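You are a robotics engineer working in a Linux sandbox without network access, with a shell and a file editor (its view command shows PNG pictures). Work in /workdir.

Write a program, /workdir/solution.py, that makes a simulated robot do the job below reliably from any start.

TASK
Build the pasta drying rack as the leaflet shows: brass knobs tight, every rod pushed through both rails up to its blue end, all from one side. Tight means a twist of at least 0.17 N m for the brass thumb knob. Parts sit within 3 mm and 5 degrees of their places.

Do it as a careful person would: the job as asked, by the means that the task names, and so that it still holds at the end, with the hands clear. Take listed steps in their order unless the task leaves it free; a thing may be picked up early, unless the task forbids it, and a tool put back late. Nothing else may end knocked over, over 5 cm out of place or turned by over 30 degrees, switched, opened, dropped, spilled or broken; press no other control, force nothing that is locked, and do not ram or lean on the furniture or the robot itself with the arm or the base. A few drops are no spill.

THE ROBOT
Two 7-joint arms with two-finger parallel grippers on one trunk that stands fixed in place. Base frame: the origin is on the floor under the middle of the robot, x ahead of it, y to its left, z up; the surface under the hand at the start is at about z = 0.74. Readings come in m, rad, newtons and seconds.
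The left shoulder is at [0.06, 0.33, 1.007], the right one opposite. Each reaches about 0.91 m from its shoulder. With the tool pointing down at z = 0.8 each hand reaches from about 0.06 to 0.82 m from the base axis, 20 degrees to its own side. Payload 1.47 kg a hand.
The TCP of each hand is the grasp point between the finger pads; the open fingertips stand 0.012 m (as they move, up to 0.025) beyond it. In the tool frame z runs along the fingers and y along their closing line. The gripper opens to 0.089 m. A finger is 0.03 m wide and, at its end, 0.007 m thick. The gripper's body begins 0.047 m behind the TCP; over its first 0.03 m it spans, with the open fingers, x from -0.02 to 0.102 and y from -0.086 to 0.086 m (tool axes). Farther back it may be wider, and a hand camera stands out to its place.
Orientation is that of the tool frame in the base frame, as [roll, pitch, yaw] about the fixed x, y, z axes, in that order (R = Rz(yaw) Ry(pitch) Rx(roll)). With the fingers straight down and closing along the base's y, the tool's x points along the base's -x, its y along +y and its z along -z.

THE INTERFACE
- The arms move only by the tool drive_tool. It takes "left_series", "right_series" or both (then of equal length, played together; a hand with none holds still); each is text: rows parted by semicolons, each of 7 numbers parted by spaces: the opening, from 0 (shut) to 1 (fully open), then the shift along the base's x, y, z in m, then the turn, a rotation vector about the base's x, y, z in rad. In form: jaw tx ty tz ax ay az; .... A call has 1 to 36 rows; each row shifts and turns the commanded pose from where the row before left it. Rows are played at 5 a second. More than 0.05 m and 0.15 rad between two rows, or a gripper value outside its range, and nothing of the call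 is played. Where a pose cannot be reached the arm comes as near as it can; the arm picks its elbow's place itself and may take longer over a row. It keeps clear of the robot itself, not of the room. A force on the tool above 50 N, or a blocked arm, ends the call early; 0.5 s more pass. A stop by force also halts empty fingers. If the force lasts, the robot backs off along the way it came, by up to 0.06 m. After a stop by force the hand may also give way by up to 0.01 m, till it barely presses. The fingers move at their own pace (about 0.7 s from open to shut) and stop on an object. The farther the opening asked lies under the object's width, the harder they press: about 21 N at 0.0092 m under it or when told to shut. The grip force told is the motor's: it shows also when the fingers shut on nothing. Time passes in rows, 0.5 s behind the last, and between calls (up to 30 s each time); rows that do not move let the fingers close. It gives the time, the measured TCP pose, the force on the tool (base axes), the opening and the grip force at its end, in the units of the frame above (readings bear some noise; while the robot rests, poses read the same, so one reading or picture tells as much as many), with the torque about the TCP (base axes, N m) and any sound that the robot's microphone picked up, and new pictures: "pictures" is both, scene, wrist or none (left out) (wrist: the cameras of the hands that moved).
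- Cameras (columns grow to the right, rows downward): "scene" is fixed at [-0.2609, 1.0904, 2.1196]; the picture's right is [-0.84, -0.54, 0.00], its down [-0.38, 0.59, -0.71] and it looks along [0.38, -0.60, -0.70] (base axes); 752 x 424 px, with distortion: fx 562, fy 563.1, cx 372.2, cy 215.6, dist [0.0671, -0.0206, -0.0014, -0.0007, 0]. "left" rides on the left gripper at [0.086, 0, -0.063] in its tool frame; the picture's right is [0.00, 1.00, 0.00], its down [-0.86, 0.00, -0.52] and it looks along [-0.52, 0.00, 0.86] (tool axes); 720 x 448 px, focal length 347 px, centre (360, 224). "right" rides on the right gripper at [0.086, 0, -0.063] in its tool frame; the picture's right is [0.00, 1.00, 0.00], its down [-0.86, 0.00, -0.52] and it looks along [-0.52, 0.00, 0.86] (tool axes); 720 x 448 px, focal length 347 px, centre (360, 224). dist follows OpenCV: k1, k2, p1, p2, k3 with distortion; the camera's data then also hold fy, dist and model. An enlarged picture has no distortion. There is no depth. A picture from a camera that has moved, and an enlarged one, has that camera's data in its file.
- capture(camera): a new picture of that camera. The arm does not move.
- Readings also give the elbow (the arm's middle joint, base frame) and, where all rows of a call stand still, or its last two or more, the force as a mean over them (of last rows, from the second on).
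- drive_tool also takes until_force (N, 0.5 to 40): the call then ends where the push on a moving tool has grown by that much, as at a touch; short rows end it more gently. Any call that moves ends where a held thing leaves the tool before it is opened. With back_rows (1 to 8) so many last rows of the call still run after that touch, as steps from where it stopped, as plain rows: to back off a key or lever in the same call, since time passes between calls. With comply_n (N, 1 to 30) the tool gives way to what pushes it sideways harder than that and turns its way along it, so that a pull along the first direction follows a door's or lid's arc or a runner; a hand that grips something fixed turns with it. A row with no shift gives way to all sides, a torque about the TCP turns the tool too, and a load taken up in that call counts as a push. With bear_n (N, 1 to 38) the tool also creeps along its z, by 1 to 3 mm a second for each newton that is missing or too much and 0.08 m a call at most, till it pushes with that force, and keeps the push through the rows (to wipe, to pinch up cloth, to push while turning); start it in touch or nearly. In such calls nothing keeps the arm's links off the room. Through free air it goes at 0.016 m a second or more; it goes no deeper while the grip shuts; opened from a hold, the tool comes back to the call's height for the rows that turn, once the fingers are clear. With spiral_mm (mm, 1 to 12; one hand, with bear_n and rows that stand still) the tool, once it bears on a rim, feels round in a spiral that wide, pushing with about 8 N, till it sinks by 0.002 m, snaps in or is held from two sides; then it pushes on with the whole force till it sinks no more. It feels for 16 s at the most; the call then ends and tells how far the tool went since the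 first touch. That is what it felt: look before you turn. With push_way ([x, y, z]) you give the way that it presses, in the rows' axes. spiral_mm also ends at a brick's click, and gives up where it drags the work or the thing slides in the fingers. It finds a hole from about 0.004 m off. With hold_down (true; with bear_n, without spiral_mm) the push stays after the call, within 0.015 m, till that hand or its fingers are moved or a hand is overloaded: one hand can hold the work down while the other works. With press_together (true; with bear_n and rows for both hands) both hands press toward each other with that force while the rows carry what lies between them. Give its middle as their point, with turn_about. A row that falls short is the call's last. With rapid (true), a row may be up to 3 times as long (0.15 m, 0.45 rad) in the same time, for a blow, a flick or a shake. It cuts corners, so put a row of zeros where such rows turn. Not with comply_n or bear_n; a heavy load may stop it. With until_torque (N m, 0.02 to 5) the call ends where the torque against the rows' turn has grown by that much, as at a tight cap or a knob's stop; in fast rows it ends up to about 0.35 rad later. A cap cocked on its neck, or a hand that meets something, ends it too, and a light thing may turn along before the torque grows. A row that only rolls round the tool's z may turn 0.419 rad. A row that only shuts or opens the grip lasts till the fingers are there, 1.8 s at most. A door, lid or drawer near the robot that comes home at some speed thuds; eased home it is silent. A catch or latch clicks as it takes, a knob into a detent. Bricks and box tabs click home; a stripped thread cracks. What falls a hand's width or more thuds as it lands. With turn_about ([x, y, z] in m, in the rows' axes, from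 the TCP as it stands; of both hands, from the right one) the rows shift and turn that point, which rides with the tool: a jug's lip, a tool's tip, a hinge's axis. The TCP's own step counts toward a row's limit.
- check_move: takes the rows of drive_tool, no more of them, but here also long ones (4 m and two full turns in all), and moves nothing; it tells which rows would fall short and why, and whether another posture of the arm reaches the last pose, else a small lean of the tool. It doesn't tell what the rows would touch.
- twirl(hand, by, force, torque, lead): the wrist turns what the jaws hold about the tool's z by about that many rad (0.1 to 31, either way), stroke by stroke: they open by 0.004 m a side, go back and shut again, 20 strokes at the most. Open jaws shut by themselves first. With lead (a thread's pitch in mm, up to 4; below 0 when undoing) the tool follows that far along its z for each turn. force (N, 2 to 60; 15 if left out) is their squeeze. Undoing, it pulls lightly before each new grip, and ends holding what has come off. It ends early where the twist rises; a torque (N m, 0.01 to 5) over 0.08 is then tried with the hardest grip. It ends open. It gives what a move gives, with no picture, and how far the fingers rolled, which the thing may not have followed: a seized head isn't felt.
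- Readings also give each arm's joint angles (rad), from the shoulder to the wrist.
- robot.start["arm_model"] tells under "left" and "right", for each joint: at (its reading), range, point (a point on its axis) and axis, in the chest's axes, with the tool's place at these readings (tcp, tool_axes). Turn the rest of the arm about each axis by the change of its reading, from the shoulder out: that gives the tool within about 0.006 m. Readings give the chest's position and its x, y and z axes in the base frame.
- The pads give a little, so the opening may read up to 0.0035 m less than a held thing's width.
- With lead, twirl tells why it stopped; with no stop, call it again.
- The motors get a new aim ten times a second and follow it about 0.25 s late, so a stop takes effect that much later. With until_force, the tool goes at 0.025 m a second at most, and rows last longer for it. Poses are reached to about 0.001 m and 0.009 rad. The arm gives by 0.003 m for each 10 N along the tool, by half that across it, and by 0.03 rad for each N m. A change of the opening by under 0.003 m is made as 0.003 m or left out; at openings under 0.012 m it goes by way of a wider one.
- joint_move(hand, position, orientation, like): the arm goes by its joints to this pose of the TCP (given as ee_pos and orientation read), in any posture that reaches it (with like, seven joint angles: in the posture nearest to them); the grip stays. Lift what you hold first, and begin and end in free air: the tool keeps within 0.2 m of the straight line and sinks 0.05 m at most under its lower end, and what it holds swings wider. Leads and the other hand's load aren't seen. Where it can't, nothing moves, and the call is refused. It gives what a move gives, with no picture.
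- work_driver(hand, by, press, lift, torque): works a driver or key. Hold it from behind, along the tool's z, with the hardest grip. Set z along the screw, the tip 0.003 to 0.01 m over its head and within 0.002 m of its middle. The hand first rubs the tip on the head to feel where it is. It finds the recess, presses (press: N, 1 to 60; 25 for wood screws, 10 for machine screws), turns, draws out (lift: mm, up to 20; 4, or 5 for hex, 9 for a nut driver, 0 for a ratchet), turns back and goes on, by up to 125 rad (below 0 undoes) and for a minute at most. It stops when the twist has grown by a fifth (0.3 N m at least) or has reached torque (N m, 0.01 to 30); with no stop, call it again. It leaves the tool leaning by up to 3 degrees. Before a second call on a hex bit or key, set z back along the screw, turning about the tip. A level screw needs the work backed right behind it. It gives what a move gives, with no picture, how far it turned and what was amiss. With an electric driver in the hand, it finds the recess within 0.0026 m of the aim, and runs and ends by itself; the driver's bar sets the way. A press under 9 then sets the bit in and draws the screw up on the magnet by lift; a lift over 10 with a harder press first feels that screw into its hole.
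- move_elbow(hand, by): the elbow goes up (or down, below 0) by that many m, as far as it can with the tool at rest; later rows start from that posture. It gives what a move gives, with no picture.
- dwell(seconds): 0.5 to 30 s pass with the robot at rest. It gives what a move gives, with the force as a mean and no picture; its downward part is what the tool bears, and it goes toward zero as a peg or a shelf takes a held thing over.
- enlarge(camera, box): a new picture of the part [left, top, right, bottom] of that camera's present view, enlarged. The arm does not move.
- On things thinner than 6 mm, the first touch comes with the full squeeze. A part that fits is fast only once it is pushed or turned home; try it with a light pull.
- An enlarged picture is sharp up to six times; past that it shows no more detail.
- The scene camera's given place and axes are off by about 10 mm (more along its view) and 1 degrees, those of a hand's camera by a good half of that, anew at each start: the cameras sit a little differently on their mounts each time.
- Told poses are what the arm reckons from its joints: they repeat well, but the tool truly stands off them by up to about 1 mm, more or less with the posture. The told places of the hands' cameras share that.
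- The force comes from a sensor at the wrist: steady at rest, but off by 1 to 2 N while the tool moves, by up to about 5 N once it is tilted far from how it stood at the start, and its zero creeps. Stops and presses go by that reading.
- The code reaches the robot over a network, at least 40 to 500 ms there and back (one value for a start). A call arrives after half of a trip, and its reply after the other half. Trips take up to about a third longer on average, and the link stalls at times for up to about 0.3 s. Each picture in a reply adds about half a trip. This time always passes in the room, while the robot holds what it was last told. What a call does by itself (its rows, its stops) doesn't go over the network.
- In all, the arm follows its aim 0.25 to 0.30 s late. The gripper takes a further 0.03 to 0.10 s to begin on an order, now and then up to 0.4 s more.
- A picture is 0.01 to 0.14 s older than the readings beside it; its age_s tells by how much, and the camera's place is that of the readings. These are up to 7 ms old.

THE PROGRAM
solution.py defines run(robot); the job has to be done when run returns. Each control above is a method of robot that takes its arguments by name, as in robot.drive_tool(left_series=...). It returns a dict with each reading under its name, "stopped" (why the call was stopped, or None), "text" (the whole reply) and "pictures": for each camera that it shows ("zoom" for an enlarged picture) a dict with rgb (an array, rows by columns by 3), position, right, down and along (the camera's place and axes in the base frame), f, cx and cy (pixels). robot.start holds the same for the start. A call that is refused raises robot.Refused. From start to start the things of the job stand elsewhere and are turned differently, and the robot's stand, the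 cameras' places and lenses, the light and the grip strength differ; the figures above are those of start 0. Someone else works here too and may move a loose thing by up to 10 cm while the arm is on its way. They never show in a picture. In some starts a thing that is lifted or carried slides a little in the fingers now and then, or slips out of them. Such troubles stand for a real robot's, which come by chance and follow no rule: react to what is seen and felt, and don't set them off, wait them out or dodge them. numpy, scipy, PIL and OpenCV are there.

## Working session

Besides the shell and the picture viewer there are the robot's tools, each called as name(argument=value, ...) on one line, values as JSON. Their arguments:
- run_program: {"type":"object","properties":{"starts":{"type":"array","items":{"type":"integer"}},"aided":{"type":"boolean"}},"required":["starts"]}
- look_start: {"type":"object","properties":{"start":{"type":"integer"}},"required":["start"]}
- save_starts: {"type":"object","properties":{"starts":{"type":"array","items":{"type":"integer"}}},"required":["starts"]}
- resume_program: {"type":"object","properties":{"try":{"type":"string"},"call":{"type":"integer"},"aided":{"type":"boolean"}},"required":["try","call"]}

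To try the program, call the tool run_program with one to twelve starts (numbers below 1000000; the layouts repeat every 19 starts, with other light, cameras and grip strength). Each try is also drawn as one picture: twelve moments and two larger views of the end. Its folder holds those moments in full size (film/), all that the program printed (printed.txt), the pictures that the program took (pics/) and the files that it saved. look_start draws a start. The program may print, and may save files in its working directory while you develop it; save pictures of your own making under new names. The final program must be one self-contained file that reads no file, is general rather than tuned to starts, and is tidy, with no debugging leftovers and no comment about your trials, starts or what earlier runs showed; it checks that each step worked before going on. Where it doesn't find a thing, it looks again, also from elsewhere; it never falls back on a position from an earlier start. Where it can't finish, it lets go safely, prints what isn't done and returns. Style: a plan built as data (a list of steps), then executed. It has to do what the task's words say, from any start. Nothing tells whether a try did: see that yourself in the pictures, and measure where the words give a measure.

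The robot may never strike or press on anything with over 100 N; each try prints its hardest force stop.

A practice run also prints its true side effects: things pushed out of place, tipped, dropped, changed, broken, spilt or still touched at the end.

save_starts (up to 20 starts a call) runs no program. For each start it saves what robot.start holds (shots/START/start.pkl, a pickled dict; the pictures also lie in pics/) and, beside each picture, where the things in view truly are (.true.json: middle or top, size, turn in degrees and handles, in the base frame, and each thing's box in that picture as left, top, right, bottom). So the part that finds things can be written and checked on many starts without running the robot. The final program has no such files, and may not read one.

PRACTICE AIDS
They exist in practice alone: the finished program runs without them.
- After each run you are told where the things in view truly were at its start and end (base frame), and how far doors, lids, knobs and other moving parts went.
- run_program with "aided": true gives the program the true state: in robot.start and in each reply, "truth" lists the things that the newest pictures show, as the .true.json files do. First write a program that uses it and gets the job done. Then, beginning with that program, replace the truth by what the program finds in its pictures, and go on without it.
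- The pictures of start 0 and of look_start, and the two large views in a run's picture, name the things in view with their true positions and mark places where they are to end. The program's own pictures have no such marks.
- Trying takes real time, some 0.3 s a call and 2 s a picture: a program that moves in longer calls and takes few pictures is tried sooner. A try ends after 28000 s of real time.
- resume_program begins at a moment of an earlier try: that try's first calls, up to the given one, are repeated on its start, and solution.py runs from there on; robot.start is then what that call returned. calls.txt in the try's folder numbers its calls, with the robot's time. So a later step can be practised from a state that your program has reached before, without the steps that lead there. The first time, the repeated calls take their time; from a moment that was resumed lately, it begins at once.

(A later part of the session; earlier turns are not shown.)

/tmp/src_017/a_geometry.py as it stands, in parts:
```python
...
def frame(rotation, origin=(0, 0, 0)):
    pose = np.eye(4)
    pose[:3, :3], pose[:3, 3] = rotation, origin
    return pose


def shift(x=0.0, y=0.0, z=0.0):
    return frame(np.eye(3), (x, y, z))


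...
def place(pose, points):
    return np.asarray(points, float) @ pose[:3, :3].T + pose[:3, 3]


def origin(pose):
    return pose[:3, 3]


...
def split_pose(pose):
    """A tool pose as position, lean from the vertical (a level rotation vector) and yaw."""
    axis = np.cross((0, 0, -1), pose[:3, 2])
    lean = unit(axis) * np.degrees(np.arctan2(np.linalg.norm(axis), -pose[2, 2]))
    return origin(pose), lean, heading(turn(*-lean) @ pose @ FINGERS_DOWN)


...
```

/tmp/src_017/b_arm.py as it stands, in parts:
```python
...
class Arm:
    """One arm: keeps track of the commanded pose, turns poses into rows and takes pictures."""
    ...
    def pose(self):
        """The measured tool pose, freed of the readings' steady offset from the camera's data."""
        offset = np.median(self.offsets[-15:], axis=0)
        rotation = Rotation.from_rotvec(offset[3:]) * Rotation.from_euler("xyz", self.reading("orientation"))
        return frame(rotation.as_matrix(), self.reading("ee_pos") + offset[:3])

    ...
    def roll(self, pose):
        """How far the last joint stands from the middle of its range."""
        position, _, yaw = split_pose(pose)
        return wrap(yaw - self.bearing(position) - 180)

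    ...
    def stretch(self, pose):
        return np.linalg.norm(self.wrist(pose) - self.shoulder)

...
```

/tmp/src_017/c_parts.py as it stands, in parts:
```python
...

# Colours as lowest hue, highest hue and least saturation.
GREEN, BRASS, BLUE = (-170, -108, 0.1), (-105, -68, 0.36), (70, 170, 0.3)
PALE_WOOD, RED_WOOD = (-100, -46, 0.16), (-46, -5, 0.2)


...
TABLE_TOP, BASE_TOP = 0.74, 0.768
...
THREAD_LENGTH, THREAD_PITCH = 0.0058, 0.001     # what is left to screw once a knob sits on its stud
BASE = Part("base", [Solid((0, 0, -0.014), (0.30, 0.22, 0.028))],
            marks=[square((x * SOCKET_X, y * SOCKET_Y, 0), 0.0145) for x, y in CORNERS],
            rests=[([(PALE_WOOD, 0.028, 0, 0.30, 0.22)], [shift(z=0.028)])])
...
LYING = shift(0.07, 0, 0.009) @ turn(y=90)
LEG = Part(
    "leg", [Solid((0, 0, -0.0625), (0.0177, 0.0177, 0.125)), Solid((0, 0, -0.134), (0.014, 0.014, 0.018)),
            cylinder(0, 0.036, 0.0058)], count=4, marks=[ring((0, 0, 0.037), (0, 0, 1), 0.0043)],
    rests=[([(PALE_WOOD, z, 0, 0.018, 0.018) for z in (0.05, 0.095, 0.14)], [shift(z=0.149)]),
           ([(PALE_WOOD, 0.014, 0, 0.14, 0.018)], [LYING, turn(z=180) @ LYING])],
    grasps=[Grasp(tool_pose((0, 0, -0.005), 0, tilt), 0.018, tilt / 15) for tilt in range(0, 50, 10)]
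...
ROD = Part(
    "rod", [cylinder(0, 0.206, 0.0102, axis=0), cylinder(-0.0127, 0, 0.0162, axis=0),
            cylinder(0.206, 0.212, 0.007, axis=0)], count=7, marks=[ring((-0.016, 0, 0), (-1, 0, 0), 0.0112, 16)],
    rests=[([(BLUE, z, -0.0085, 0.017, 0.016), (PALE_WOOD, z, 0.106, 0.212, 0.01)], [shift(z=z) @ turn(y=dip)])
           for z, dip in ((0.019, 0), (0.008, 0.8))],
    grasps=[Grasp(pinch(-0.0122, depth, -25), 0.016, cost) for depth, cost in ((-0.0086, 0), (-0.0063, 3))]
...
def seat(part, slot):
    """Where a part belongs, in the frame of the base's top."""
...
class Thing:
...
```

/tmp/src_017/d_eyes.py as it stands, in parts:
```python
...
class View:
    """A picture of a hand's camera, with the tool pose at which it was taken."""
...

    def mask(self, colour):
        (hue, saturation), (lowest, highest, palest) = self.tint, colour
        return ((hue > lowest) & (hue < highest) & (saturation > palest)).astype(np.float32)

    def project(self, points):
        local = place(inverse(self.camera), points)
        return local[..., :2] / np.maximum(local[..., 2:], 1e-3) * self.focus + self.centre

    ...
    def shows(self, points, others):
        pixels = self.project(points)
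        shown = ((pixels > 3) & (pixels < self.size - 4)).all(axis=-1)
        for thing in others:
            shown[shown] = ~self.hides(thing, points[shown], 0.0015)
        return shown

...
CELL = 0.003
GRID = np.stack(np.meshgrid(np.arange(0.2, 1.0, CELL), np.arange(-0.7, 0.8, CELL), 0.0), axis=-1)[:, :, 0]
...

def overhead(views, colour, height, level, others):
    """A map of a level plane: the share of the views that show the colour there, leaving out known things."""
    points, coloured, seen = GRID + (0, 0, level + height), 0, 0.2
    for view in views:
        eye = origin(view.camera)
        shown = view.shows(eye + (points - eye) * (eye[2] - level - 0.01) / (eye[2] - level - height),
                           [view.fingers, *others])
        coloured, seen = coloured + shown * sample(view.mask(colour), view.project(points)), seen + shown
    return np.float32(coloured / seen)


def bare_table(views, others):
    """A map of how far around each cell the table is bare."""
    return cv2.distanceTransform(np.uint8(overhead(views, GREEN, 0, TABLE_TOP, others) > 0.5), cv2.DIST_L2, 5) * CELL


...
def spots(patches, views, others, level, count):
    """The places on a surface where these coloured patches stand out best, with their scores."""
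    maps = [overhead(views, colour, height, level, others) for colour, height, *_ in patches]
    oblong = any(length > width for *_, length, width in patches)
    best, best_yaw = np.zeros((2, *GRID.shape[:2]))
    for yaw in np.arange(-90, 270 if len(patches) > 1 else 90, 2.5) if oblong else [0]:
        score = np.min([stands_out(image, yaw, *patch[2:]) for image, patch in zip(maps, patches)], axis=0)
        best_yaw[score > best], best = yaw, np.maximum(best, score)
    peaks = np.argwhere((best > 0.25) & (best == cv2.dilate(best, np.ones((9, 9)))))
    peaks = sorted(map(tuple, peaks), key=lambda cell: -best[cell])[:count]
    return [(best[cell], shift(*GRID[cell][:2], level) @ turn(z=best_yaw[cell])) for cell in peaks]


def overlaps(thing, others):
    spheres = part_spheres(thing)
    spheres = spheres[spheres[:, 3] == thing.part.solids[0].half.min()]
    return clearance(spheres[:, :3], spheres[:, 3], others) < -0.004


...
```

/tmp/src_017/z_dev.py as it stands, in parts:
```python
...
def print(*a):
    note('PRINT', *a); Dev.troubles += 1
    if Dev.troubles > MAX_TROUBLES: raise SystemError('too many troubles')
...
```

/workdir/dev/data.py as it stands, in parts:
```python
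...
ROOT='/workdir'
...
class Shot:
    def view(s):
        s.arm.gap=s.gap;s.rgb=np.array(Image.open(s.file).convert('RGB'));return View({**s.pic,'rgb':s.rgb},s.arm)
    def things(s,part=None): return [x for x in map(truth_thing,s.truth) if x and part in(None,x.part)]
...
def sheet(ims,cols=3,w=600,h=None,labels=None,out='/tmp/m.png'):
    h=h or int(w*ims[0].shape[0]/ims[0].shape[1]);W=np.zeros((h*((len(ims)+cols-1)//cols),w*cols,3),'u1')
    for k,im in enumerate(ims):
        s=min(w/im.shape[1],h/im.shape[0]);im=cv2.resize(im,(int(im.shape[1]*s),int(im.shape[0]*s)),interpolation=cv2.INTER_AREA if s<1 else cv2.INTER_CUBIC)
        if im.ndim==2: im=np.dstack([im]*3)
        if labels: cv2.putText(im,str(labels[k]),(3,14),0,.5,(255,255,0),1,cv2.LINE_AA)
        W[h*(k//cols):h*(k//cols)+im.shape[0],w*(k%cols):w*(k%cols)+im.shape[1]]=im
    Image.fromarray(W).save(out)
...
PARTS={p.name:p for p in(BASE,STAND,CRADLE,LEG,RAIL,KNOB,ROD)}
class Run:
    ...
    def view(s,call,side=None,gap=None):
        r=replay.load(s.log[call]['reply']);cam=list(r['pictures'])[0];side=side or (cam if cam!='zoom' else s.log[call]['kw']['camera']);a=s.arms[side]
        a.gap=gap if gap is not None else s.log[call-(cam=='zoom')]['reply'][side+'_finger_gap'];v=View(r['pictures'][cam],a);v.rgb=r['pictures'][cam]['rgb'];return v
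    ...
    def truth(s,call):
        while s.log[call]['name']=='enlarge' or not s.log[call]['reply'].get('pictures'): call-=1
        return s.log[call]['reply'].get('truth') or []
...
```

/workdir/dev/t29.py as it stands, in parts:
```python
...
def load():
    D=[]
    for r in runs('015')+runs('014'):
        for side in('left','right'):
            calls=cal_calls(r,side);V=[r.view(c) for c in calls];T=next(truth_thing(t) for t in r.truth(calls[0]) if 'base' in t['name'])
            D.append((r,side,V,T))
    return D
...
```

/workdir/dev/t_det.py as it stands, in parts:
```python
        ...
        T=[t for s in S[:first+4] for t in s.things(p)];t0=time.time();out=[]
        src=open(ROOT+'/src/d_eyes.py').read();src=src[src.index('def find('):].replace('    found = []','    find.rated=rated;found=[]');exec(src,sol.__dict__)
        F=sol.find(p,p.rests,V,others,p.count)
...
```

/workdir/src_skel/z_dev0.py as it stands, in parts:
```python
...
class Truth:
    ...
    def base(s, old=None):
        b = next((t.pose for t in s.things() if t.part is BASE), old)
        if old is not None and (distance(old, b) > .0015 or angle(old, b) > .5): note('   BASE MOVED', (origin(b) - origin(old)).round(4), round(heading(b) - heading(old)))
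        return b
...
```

View /tmp/m.png

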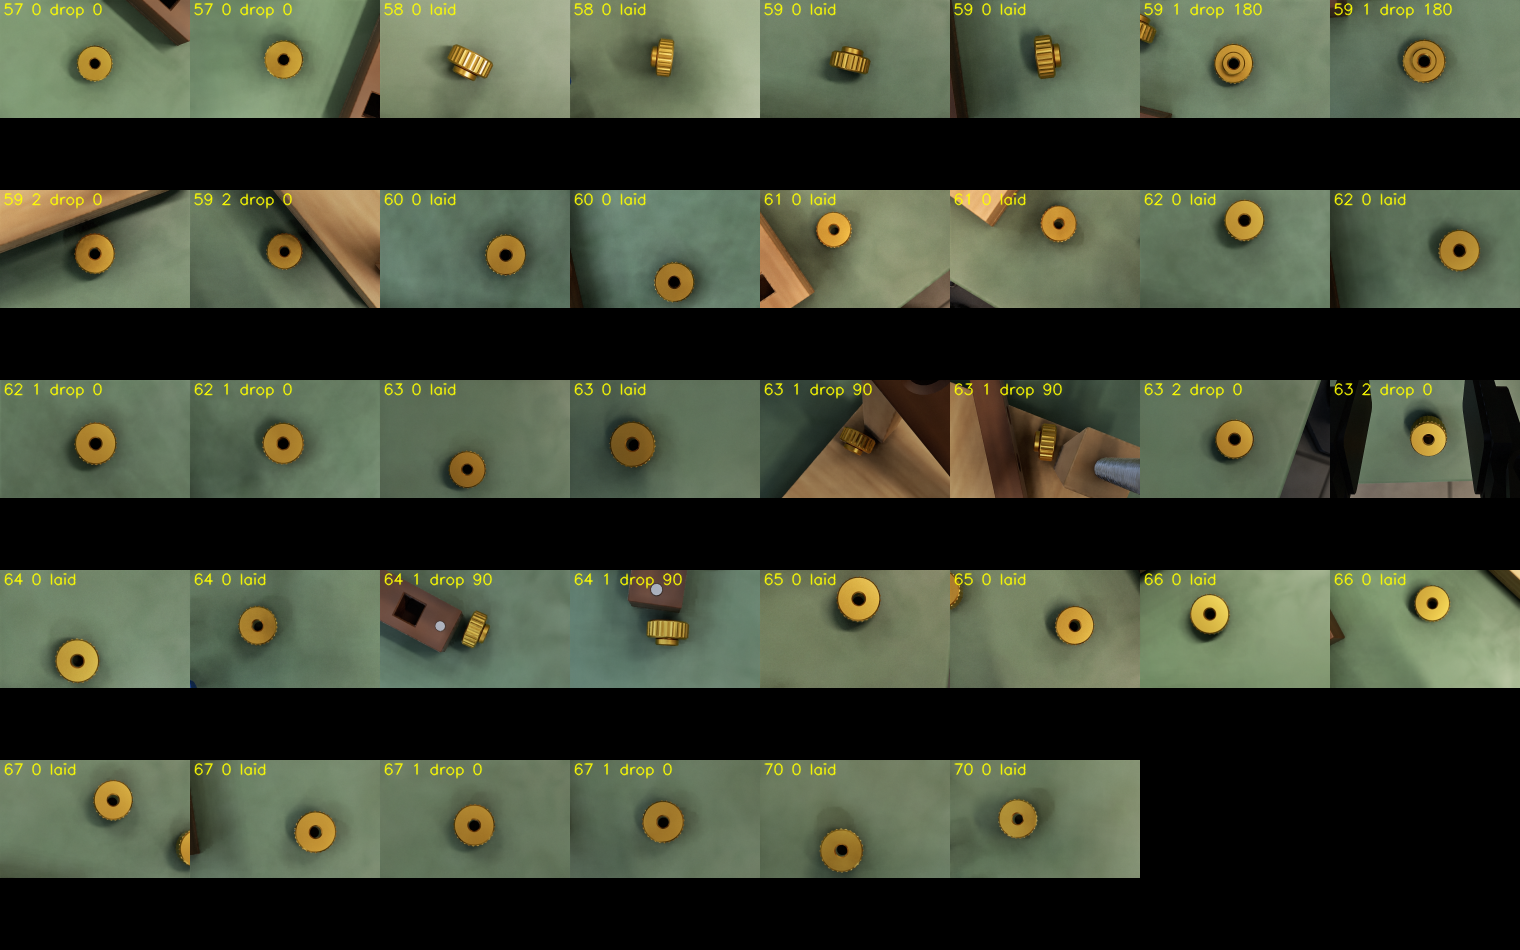

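```bash
cd /workdir/dev && cat > q.py <<'E'
from data import *
for name,a,b in (('65',51,82),('59',219,223),('57',125,138)):
    log=pickle.load(open(f'{ROOT}/runs/017_start{name}/log.pkl','rb'));print('##',name)
    for i in range(a,b):
        l=log[i];r=l['reply']
        if 'left_ee_pos' not in r or l['name']=='enlarge' or r.get('pictures'): continue
        P=frame(Rotation.from_euler('xyz',r['left_orientation']).as_matrix(),r['left_ee_pos']);p,lean,yaw=split_pose(P)
        A=Arm.__new__(Arm);A.shoulder=np.array([.06,.33,1.007])
        print(i,l['name'][:5],p.round(2),lean[:2].round(),'roll',round(A.roll(P)),'str',round(A.stretch(P),2),np.round(r['left_joint angles'],1),np.round(r['left_elbow'],2))
print([j['range'] for j in log[0]['reply']['arm_model']['left']['joints']] if 'joints' in log[0]['reply']['arm_model']['left'] else log[0]['reply']['arm_model']['left'])
E
python3 q.py
```

```text
## 65
51 drive [0.36 0.42 1.09] [-0. -0.] roll -16 str 0.41 [-0.2 -0.6 -0.1  2.2 -0.   1.5 -0.2] [-0.05  0.32  1.28]
52 drive [0.46 0.38 0.79] [-28. -48.] roll -37 str 0.22 [ 1.2 -1.2 -1.8  2.9  0.4 -0.4 -1.9] [0.02 0.61 1.11]
54 drive [0.49 0.36 0.77] [-28. -48.] roll -34 str 0.25 [ 1.4 -1.3 -1.9  2.8  0.4 -0.5 -1.9] [0.07 0.62 1.08]
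55 drive [0.49 0.36 0.77] [-28. -48.] roll -34 str 0.25 [ 1.4 -1.3 -1.9  2.8  0.4 -0.5 -1.9] [0.07 0.62 1.08]
56 drive [0.49 0.36 0.81] [-27. -48.] roll -34 str 0.23 [ 1.3 -1.1 -1.7  2.8  0.4 -0.4 -1.8] [0.05 0.6  1.13]
57 drive [0.46 0.24 0.81] [-35.   0.] roll 102 str 0.33 [ 1.1  0.3 -1.2  2.4  1.1  1.1  0.7] [0.16 0.25 1.28]
58 drive [0.46 0.24 0.77] [-35.  -0.] roll 103 str 0.33 [ 1.   0.5 -1.   2.4  1.3  1.1  0.6] [0.19 0.22 1.25]
59 drive [0.46 0.24 0.77] [-35.  -0.] roll 103 str 0.33 [ 1.   0.5 -1.   2.4  1.3  1.1  0.6] [0.19 0.22 1.25]
60 drive [0.46 0.27 0.81] [-35.  -0.] roll 99 str 0.33 [ 1.   0.4 -1.2  2.4  1.1  1.1  0.6] [0.17 0.25 1.27]
61 drive [0.46 0.29 0.85] [-25.  -2.] roll -80 str 0.33 [ 1.9  0.1 -2.   2.5  0.7  0.8 -2.1] [0.11 0.32 1.3 ]
64 drive [0.36 0.42 1.09] [-0. -0.] roll -16 str 0.41 [ 1.7  0.9 -2.4  2.2  0.5  1.7 -0.9] [0.06 0.13 1.23]
65 joint [0.36 0.42 1.09] [-0.  0.] roll -16 str 0.41 [-0.2 -0.6 -0.1  2.2 -0.   1.5 -0.3] [-0.05  0.31  1.28]
66 drive [0.39 0.25 0.85] [ -6. -24.] roll -1 str 0.17 [ 0.2 -0.4  0.2  3.   0.3  0.1 -0.2] [-0.02  0.33  1.29]
69 drive [0.41 0.17 0.85] [ 21. -14.] roll 80 str 0.32 [-0.8 -0.5  1.5  2.5  0.1  0.7  1.5] [0.   0.19 1.26]
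72 drive [0.46 0.19 0.8 ] [25. -0.] roll -70 str 0.4 [-1.9 -0.4  2.4  2.2 -0.2  0.9 -0.9] [0.14 0.2  1.26]
74 drive [0.46 0.19 0.8 ] [25.  0.] roll -70 str 0.4 [-1.9 -0.4  2.4  2.2 -0.2  0.9 -1. ] [0.14 0.21 1.27]
75 drive [0.46 0.17 0.85] [25.  0.] roll -68 str 0.41 [-1.8 -0.3  2.3  2.2 -0.2  1.  -0.9] [0.12 0.22 1.28]
76 drive [0.51 0.29 0.94] [  1. -40.] roll 5 str 0.25 [-2.3  0.4  2.3  2.6 -1.3  0.3  1.1] [0.03 0.42 1.29]
78 drive [0.56 0.3  0.88] [ -1. -40.] roll 3 str 0.28 [-2.9 -0.1  2.8  2.3 -2.3 -0.1  2.2] [0.14 0.33 1.29]
79 drive [0.56 0.3  0.88] [ -1. -40.] roll 3 str 0.28 [-2.9 -0.1  2.8  2.3 -2.3 -0.1  2.2] [0.14 0.33 1.29]
80 drive [0.56 0.29 0.93] [ -1. -40.] roll 3 str 0.29 [-1.8 -0.2  1.7  2.2 -2.2 -0.3  2.2] [0.13 0.28 1.29]
81 drive [ 0.61 -0.02  0.97] [ -3. -40.] roll 28 str 0.47 [-1.9 -1.4  1.3  1.2 -1.6 -1.2  3.1] [0.19 0.07 1.08]
## 59
219 drive [0.39 0.03 0.99] [ 15. -20.] roll 78 str 0.41 [-0.6 -0.6  1.3  2.2  0.2  1.1  1.3] [-0.04  0.21  1.26]
222 drive [0.46 0.28 0.82] [  0. -65.] roll 7 str 0.2 [ 1.1 -0.  -0.9  2.9 -2.9  0.9  3.1] [0.11 0.32 1.3 ]
## 57
125 drive [0.38 0.48 0.79] [-28. -48.] roll -56 str 0.22 [ 0.6 -1.1 -2.   2.8 -0.6  0.2 -1.4] [-0.14  0.52  1.12]
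127 drive [0.4  0.47 0.77] [-28. -48.] roll -51 str 0.23 [ 0.8 -1.1 -2.1  2.8 -0.6  0.  -1.4] [-0.09  0.57  1.11]
128 drive [0.4  0.47 0.77] [-28. -48.] roll -51 str 0.23 [ 0.8 -1.1 -2.1  2.8 -0.6  0.  -1.4] [-0.09  0.57  1.11]
129 drive [0.4  0.47 0.81] [-27. -48.] roll -51 str 0.22 [ 0.7 -1.1 -1.9  2.8 -0.5  0.1 -1.3] [-0.11  0.54  1.13]
130 drive [0.4  0.47 0.81] [-27. -48.] roll -51 str 0.22 [ 0.7 -1.1 -1.9  2.8 -0.5  0.1 -1.3] [-0.11  0.54  1.13]
131 drive [0.37 0.49 0.84] [-27. -48.] roll -57 str 0.21 [ 0.4 -1.1 -1.7  2.9 -0.5  0.4 -1.3] [-0.16  0.48  1.13]
132 drive [0.68 0.21 0.81] [ -5. -19.] roll -4 str 0.48 [ 3.1 -0.6 -2.9  1.9 -0.3  0.4  0.1] [0.26 0.33 1.22]
134 drive [0.7  0.2  0.77] [ -5. -19.] roll -4 str 0.49 [ 3.  -0.7 -2.8  1.8 -0.4  0.3  0.2] [0.29 0.34 1.2 ]
135 drive [0.7  0.2  0.77] [ -5. -19.] roll -4 str 0.49 [ 3.  -0.7 -2.8  1.8 -0.4  0.3  0.2] [0.29 0.34 1.2 ]
136 drive [0.7  0.2  0.82] [ -5. -19.] roll -4 str 0.49 [ 2.9 -0.7 -2.7  1.8 -0.5  0.5  0.3] [0.27 0.36 1.21]
137 drive [ 0.59 -0.11  1.  ] [-10. -18.] roll 11 str 0.57 [ 3.1 -1.1 -1.6  1.3 -1.3  1.4  0.7] [0.32 0.3  1.14]
{'at': [1.24599, -0.50004, -0.70878, 2.08654, -0.31957, 1.45421, -2.5021], 'range': [[-3.05433, 3.05433], [-2.02458, 2.05949], [-3.05433, 3.05433], [-0.05236, 3.15905], [-3.05433, 3.05433], [-1.65806, 3.10669], [-3.05433, 3.05433]], 'point': [[0.06, 0.33, 0.0], [0.06, 0.33, 0.0], [0.0152, 0.4631, 0.2571], [0.0587, 0.4409, 0.2762], [0.3531, 0.2523, 0.3095], [0.3531, 0.2523, 0.3095], [0.4141, 0.207, 0.2125]], 'axis': [[0.0, 0.0, -1.0], [0.9477, 0.3191, 0.0], [0.153, -0.4543, -0.8776], [0.5372, 0.7836, -0.312], [-0.797, 0.5927, 0.1162], [0.5967, 0.8025, -0.0001], [0.0, 0.0001, 1.0]], 'slides': [False, False, False, False, False, False, False], 'tcp': [0.4141, 0.2069, 0.0627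], 'tool_axes': [[-1.0, -0.0002, 0.0], [-0.0002, 1.0, -0.0001], [0.0, -0.0001, -1.0]]}
```

```bash
cd /workdir/dev && cat > q.py <<'E'
from data import *
part=sys.argv[1].split(',')
ims=[];lab=[]
for d in sorted(glob.glob(ROOT+'/runs/017_*')):
    R=None
    for k,r in enumerate(pickle.load(open(d+'/records.pkl','rb'))):
        if r['part'] in part and r['close'] and not (r['part']=='leg' and r['truth']['tilt']<5):
            R=R or Run(os.path.basename(d))
            for c in (r['close'][1],):
                ims.append(R.view(c).rgb);lab.append(f"{d[-2:]} {k} {r['truth']['centre'][2]} {r['truth']['tilt']}")
sheet(ims,5,380,None,lab,out=sys.argv[2])
E
python3 q.py leg,rail /tmp/m.png; python3 q.py rod /tmp/m2.png
```

```text
(no output)
```

View /tmp/m.png

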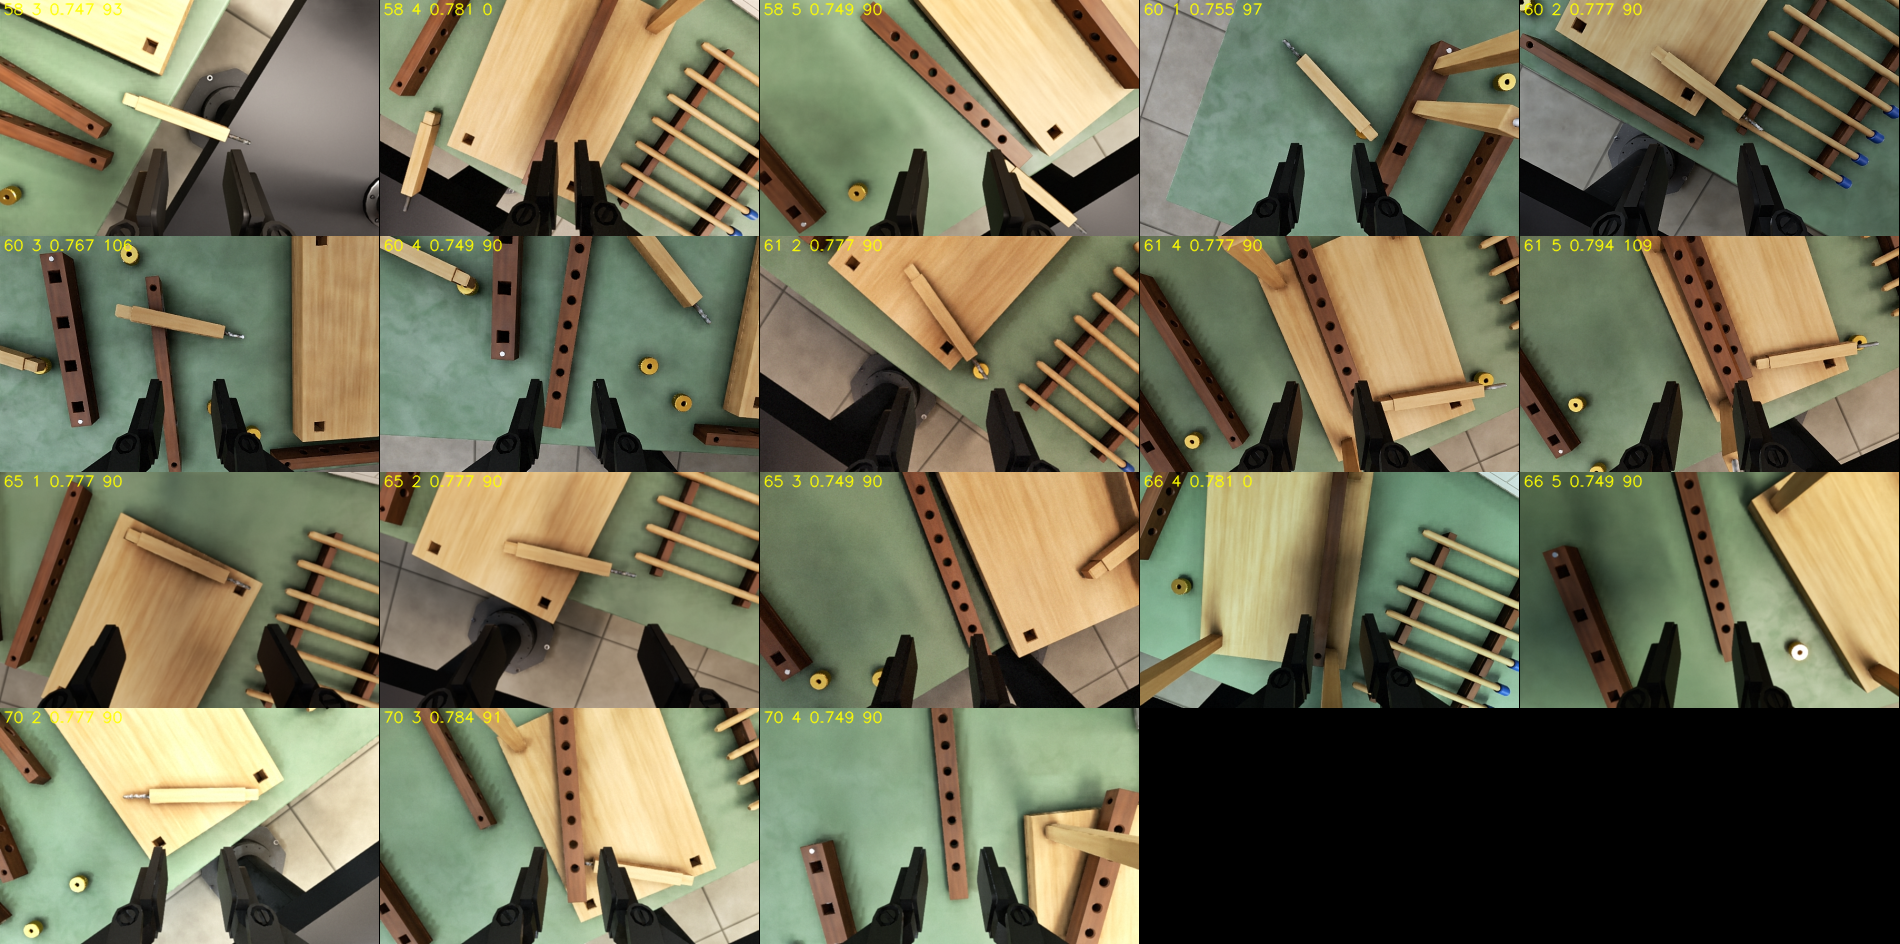

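View /tmp/m2.png

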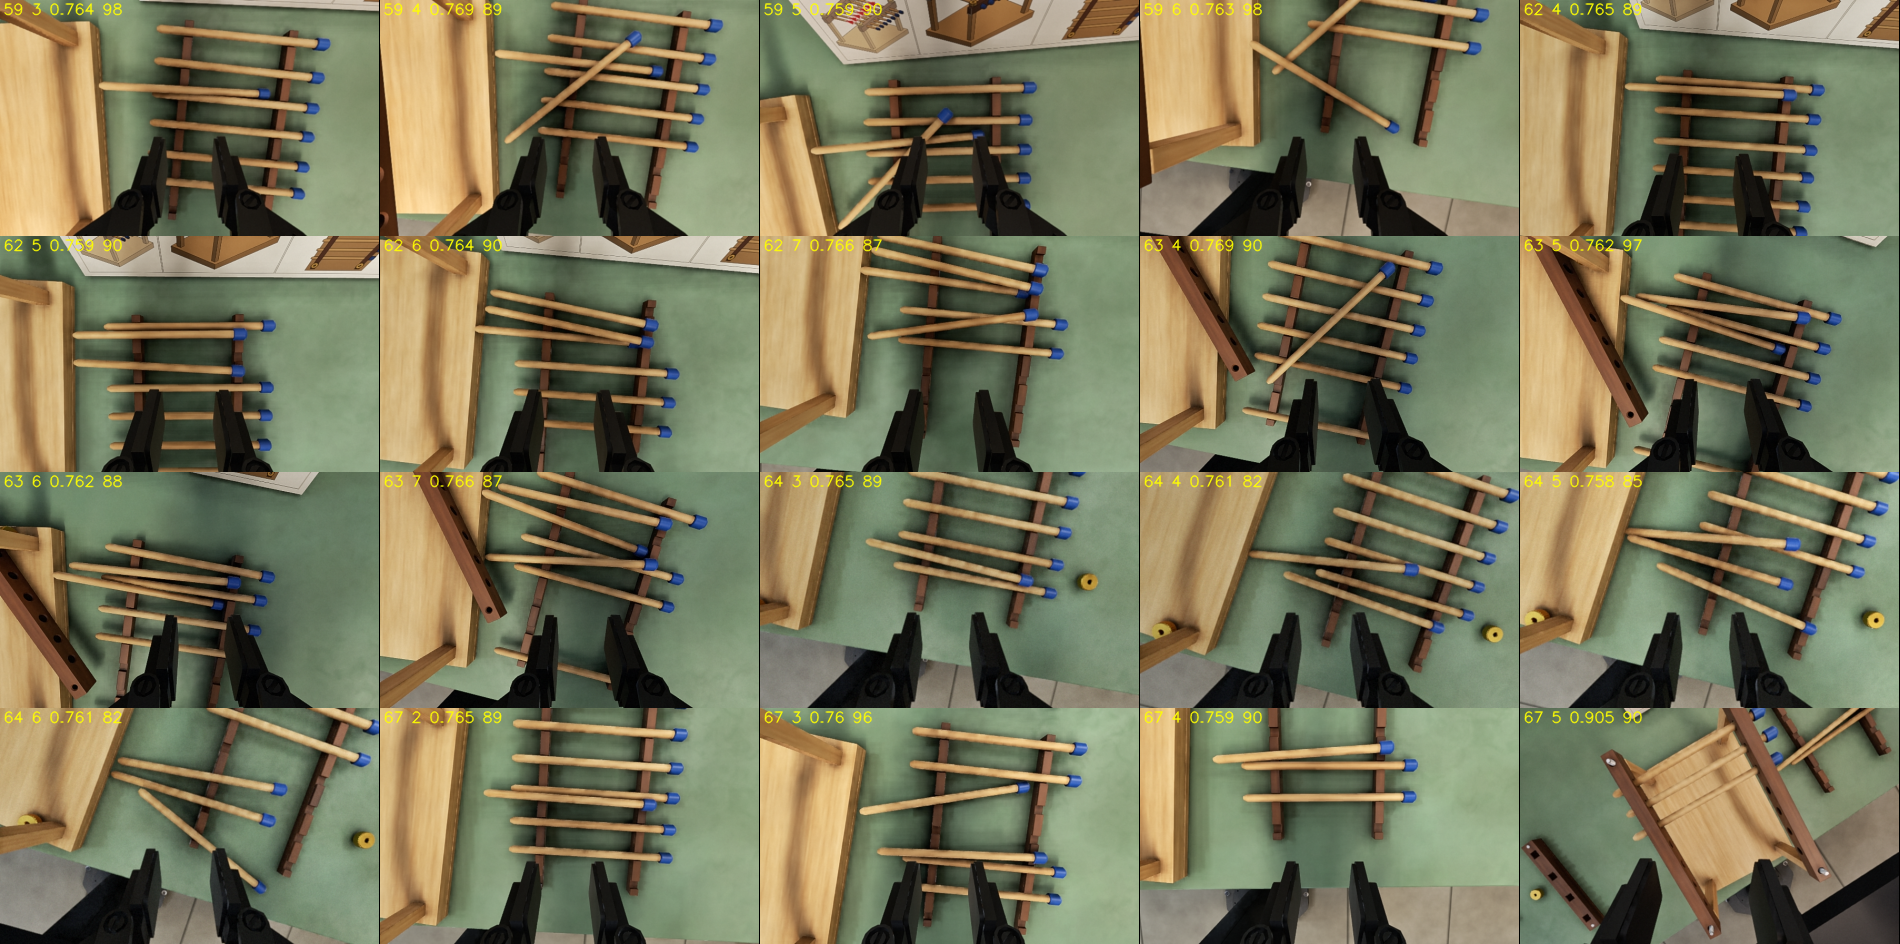

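```bash
cd /workdir/dev && cat > drops.py <<'E'
from data import *
def cases(part=None,only=None):
    for d in sorted(glob.glob(ROOT+'/runs/017_*')):
        R=None
        for k,r in enumerate(pickle.load(open(d+'/records.pkl','rb'))):
            name=f'{d[-2:]}_{k}'
            if part and r['part'] not in part.split(',') or only and name not in only: continue
            R=R or Run(os.path.basename(d))
            for h,m in r['mounts'].items(): R.arms[h].mount=m
            c=types.SimpleNamespace(**r);c.name=name;c.R=R;c.part=PARTS[r['part']]
            c.rack=[Thing(BASE,c.base)]+[Thing(PARTS[n],c.base@seat(PARTS[n],s)@shift(*-(short+THREAD_LENGTH*(n=='knob'))*np.array(PARTS[n].way))) for (n,s),short in c.mounted.items()]
            c.fixtures=[Thing(PARTS[n],p) for n,p in c.fixtures];c.known=[Thing(PARTS[n],p) for n,p in c.before]
            yield c
CENTRE={'leg':(0,0,-.053),'knob':(0,0,-.007),'rod':(.0975,0,0),'rail':(0,0,0)}
def centre(t): return place(t.pose,CENTRE[t.part.name])
def tilt(t): return np.degrees(np.arccos(np.clip(t.pose[2,0 if t.part is ROD else 2],-1,1)))
def truths(c):
    calls=list(getattr(c,'survey',[]))+list(c.close);T=[]
    for k in calls[::-1]:
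        for t in c.R.truth(k):
            if c.part.name in t['name'].split() and all(np.linalg.norm(np.subtract(t['centre'],u['centre']))>.004 for u in T): T.append(t)
    return T
def versus(c,t):
    T=truths(c)
    if not T: return '-'
    u=min(T,key=lambda u:np.linalg.norm(u['centre']-centre(t)));return f"{((u['centre']-centre(t))*1000).round(1)} tilt {tilt(t):.0f}/{u['tilt']}"
E
cat > q.py <<'E'
from drops import *
ims=[];lab=[]
for c in cases('leg',['60_2','61_2','65_1','65_2','70_2']):
    V=[c.R.view(k) for k in c.survey];others=c.rack+c.fixtures+c.known
    v=V[0];g=np.log(v.image[...,1]+6)
    bh=cv2.morphologyEx(g,cv2.MORPH_BLACKHAT,np.ones((11,11)))
    p=v.project(np.array(c.truth['centre'])).astype(int);cut=lambda im:cv2.getRectSubPix(im,(200,200),(float(p[0]),float(p[1])))
    ims+=[cut(v.rgb),cut((v.mask(PALE_WOOD)*255).astype('u1')),cut(np.clip(bh*1000,0,255).astype('u1'))]
    M=View.mask
    for th in(9,.08):
        View.mask=lambda s,col:M(s,col)*(cv2.morphologyEx(np.log(s.image[...,1]+6),cv2.MORPH_BLACKHAT,np.ones((11,11)))<th)
        m=overhead(V,PALE_WOOD,.016,BASE_TOP,others);i=((np.array(c.truth['centre'])-GRID[0,0])[:2]/CELL)
        ims.append(cv2.getRectSubPix((m*255).astype('u1'),(100,100),tuple(map(float,i))))
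        print(c.name,th,[(round(float(s),2),((origin(P)-c.truth['centre'])[:2]*1000).round().tolist()) for s,P in spots(LEG.rests[1][0],V,others,BASE_TOP,4)])
    View.mask=M
sheet(ims,5,260,260)
E
python3 q.py
```

```text
60_2 9 [(0.59, [192.0, -108.0]), (0.59, [111.0, -105.0]), (0.59, [192.0, -153.0]), (0.59, [231.0, -108.0])]
60_2 0.08 [(0.7, [0.0, 3.0]), (0.55, [-27.0, 75.0]), (0.55, [138.0, 642.0]), (0.55, [30.0, -111.0])]
61_2 9 [(0.7, [240.0, -210.0]), (0.69, [240.0, -270.0]), (0.68, [240.0, -237.0]), (0.67, [201.0, -210.0])]
61_2 0.08 [(0.72, [3.0, 15.0]), (0.53, [39.0, -258.0]), (0.53, [39.0, -210.0]), (0.52, [39.0, -231.0])]
65_1 9 [(0.62, [84.0, -283.0]), (0.61, [3.0, -223.0]), (0.61, [3.0, -283.0]), (0.61, [-114.0, -223.0])]
65_1 0.08 [(0.7, [3.0, 17.0]), (0.52, [3.0, -271.0]), (0.52, [-114.0, -223.0]), (0.52, [3.0, -223.0])]
65_2 9 [(0.62, [284.0, -163.0]), (0.62, [284.0, -220.0]), (0.61, [284.0, -205.0]), (0.61, [203.0, -208.0])]
65_2 0.08 [(0.7, [203.0, 80.0]), (0.68, [-4.0, 14.0]), (0.53, [203.0, -163.0]), (0.53, [203.0, -208.0])]
70_2 9 [(0.65, [200.0, -335.0]), (0.64, [41.0, -335.0]), (0.64, [200.0, -275.0]), (0.64, [158.0, -335.0])]
70_2 0.08 [(0.64, [-13.0, -17.0]), (0.56, [77.0, -278.0]), (0.55, [119.0, -326.0]), (0.55, [119.0, -278.0])]
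```

View /tmp/m.png

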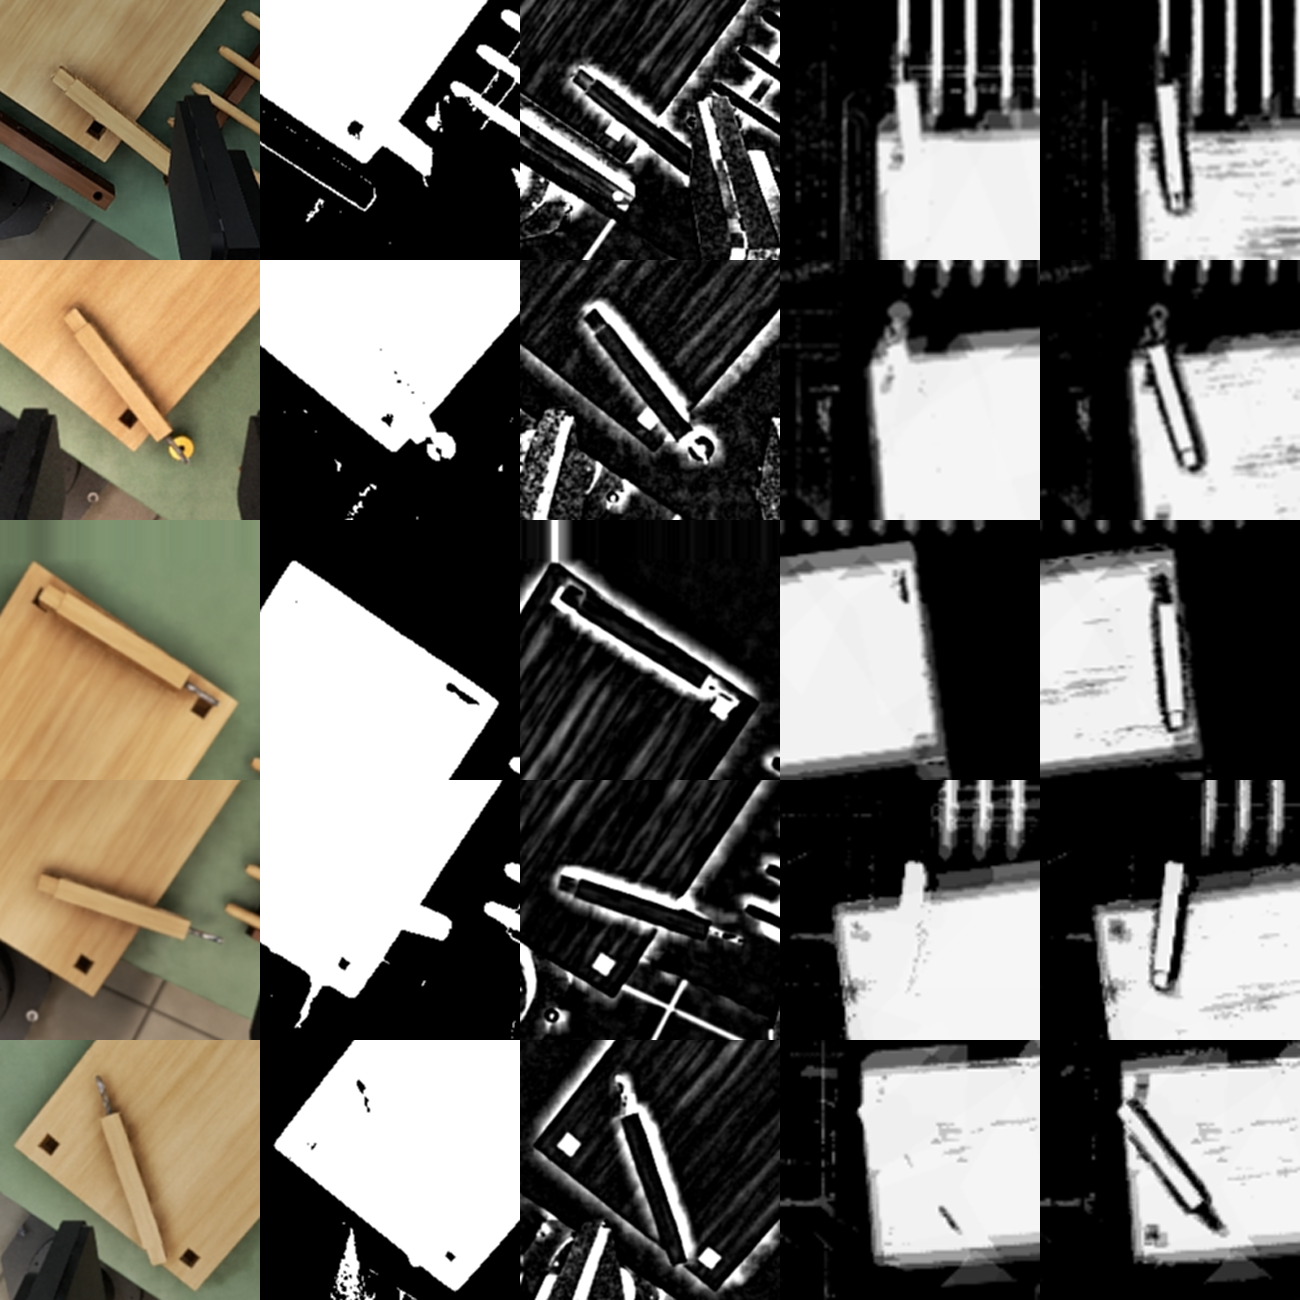

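```bash
cd /workdir && python3 - <<'E'
import re
s=open('src/d_eyes.py').read()
s=s.replace('''    def mask(self, colour):
        (hue, saturation), (lowest, highest, palest) = self.tint, colour
        return ((hue > lowest) & (hue < highest) & (saturation > palest)).astype(np.float32)
''','''    def mask(self, colour):
        (hue, saturation), (lowest, highest, palest, deepest) = self.tint, colour
        crease = cv2.morphologyEx(np.log(self.image[..., 1] + 6), cv2.MORPH_BLACKHAT, np.ones((11, 11)))
        return np.float32((hue > lowest) & (hue < highest) & (saturation > palest) & (crease < deepest))
''')
s=s.replace('''def overhead(views, colour, height, level, others):
    """A map of a level plane: the share of the views that show the colour there, leaving out known things."""
    points, coloured, seen = GRID + (0, 0, level + height), 0, 0.2
    for view in views:
        eye = origin(view.camera)
        shown = view.shows(eye + (points - eye) * (eye[2] - level - 0.01) / (eye[2] - level - height),
                           [view.fingers, *others])
''','''def overhead(views, colour, level, others):
    """A map of a level plane: the share of the views that show the colour there, leaving out known things."""
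    points, coloured, seen = GRID + (0, 0, level), 0, 0.2
    for view in views:
        eye = origin(view.camera)
        behind = eye + (points - eye) * (eye[2] - TABLE_TOP - 0.01) / (eye[2] - level)
        shown = view.shows(behind, [view.fingers, *others])
''')
s=s.replace("overhead(views, GREEN, 0, TABLE_TOP, others)","overhead(views, GREEN, TABLE_TOP, others)")
s=s.replace("overhead(views, colour, height, level, others) for","overhead(views, colour, level + height, others) for")
open('src/d_eyes.py','w').write(s)
s=open('src/c_parts.py').read()
s=s.replace('''# Colours as lowest hue, highest hue and least saturation.
GREEN, BRASS, BLUE = (-170, -108, 0.1), (-105, -68, 0.36), (70, 170, 0.3)
PALE_WOOD, RED_WOOD = (-100, -46, 0.16), (-46, -5, 0.2)
''','''# Colours as lowest hue, highest hue, least saturation and deepest crease of shadow.
GREEN, BRASS, BLUE = (-170, -108, 0.1, 9), (-105, -68, 0.36, 9), (70, 170, 0.3, 9)
PALE_WOOD, LIT_WOOD, RED_WOOD = (-100, -46, 0.16, 9), (-100, -46, 0.16, 0.08), (-46, -5, 0.2, 9)
''')
s=s.replace("([(PALE_WOOD, 0.014, 0, 0.14, 0.018)], [LYING","([(LIT_WOOD, 0.016, 0, 0.14, 0.018)], [LYING")
open('src/c_parts.py','w').write(s)
E
cd dev && cat > q.py <<'E'
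from drops import *
import time
for c in cases(sys.argv[1]):
    if c.what!='drop': continue
    V=[c.R.view(k) for k in c.survey];T=truths(c)
    if not T: continue
    known=[t for t in c.known if t.part is not c.part or any(np.linalg.norm(centre(t)-u['centre'])<.008 for u in T)]
    lost=[u for u in T if not any(np.linalg.norm(centre(t)-u['centre'])<.008 for t in known+c.rack if t.part is c.part) and u['centre'][2]>.7]
    if not lost: continue
    others=c.rack+c.fixtures+known;t0=time.time();out=[]
    for level,(rank,(patches,poses)) in product((TABLE_TOP,TABLE_TOP+.014,BASE_TOP),enumerate(c.part.rests)):
        for s,P in spots(patches,V,others[level>TABLE_TOP:],level,3):
            t=Thing(c.part,P@poses[0]);d=[np.linalg.norm((centre(t)-u['centre'])[:2]) for u in lost]
            if not overlaps(t,others): out.append((s,f"{s:.2f}{'abc'[round((level-.74)/.014)]}{rank}"+(f"[{np.argmin(d)}:{min(d)*1000:.0f}]" if min(d)<.04 else '')))
    print(c.name,[(u['centre'][2],u['tilt']) for u in lost],f'{time.time()-t0:.0f}s',' '.join(o[1] for o in sorted(out)[::-1][:9]),flush=True)
E
(timeout 560 python3 q.py leg,rail,knob > /tmp/o1.txt 2>&1 &) ; timeout 560 python3 q.py rod > /tmp/o2.txt 2>&1; cat /tmp/o1.txt /tmp/o2.txt
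```

```text
57_0 [(0.747, 0)] 16s 0.74a0[0:1] 0.62a0 0.49c0 0.48b0[0:7] 0.46c0 0.45a0 0.42c0 0.39b0
58_1 [(0.836, 0)] 45s 0.47c1 0.47c1 0.40b0[0:5] 0.40b0 0.39c1 0.37c0 0.37c0 0.34a0[0:8] 0.34a1
58_2 [(0.836, 0)] 41s 0.54c1 0.44b0[0:1] 0.41b0 0.41c1 0.36b0 0.35a0 0.35c0 0.34c0 0.34a0
58_3 [(0.836, 0), (0.747, 93)] 29s 0.49c1 0.46c0 0.46b0 0.40c1 0.38a0[0:9] 0.36a1 0.35b0 0.35a0 0.34b0[0:1]
58_4 [(0.781, 0)] 28s 0.75c0[0:3] 0.59c1[0:1]
58_5 [(0.749, 90), (0.781, 0)] 30s 0.74c0[1:3] 0.67a1[0:1] 0.57c1[1:1] 0.45a0[0:4] 0.43b1[0:6] 0.29b0[0:6] 0.29c1[0:11]
59_1 [(0.747, 180)] 14s 0.72a0 0.69a0 0.62b0 0.62a0[0:2] 0.50b0 0.46c0 0.39b0[0:7] 0.28c0[0:28]
59_2 [(0.747, 0)] 13s 0.70a0 0.70b0 0.70c0 0.66a0 0.49a0[0:2] 0.47b0 0.31b0[0:7] 0.31c0 0.27c0[0:7]
60_1 [(0.755, 97)] 42s 0.64a1 0.64b1 0.64b1[0:3] 0.63c1 0.62a1[0:14] 0.62b1 0.62c1 0.60c1 0.60a1
60_2 [(0.755, 97), (0.777, 90)] 44s 0.68b1[0:2] 0.65c1[1:38] 0.64c1[1:20] 0.55c1 0.48a1 0.46a1 0.37b0 0.34c0 0.34c0
60_3 [(0.777, 90), (0.767, 106)] 43s 0.69c1[1:39] 0.68a1 0.68b1 0.67c1 0.66a1 0.65b1 0.65b1 0.64a1 0.64c1
60_4 [(0.749, 90)] 39s 0.61a1 0.48b1[0:1] 0.37b1 0.37c1[0:10] 0.36b0[0:4] 0.33c1[0:9]
61_1 [(0.84, 0)] 41s 0.51c1 0.50c1 0.44c1 0.36b0[0:8] 0.33a1 0.33c0[0:17] 0.33a1 0.32b0 0.32c0
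61_2 [(0.84, 0), (0.777, 90)] 47s 0.70c1[1:32] 0.52c1 0.51c1 0.40b0[0:12] 0.38b0 0.34a1 0.33c0 0.33c0[0:17] 0.32b0
61_3 [(0.84, 0), (0.777, 90), (0.836, 0)] 48s 0.71c1[1:32] 0.52c1 0.52c1 0.40a0[2:12] 0.40c0 0.39b0[0:35] 0.38a0[2:12] 0.36b0[0:15] 0.33a1
61_4 [(0.777, 90)] 30s 0.67c1[0:1] 0.47c0[0:4]
59_3 [(0.764, 98)] 89s 0.59a0[0:4] 0.57b1[0:2] 0.57b0[0:2] 0.56c1[0:4] 0.54c0[0:5] 0.26c0[0:29]
59_4 [(0.769, 89)] 79s 0.41b0[0:1] 0.38c1[0:1] 0.27c1[0:39]
59_5 [(0.769, 89), (0.759, 90)] 81s 0.67c1[1:7] 0.66b0[1:7] 0.63b1[1:0] 0.62a0[1:2] 0.61c0[1:14] 0.40b0[0:5] 0.39c1[0:5] 0.26c0[0:4]
59_6 [(0.771, 85), (0.763, 98)] 84s 0.57a0[1:1] 0.55b1[1:3] 0.39c0[1:1] 0.39b0[0:3] 0.38c1[0:3] 0.34b0[1:6] 0.32c1[1:6] 0.27c0[0:6] 0.27c0[1:27]
62_4 [(0.765, 89)] 84s 0.46b0[0:4] 0.44c1[0:6] 0.44c1[0:3] 0.39b1[0:9] 0.33a0[0:12] 0.33a0[0:11] 0.26c0[0:13]
62_5 [(0.765, 89), (0.759, 90)] 72s 0.66b0[1:2] 0.65b1[1:2] 0.62a0[1:2] 0.61c1[1:5] 0.59c1[0:2] 0.53b0[0:4] 0.50c0[1:9] 0.49c0[0:11] 0.40a0[0:14]
```

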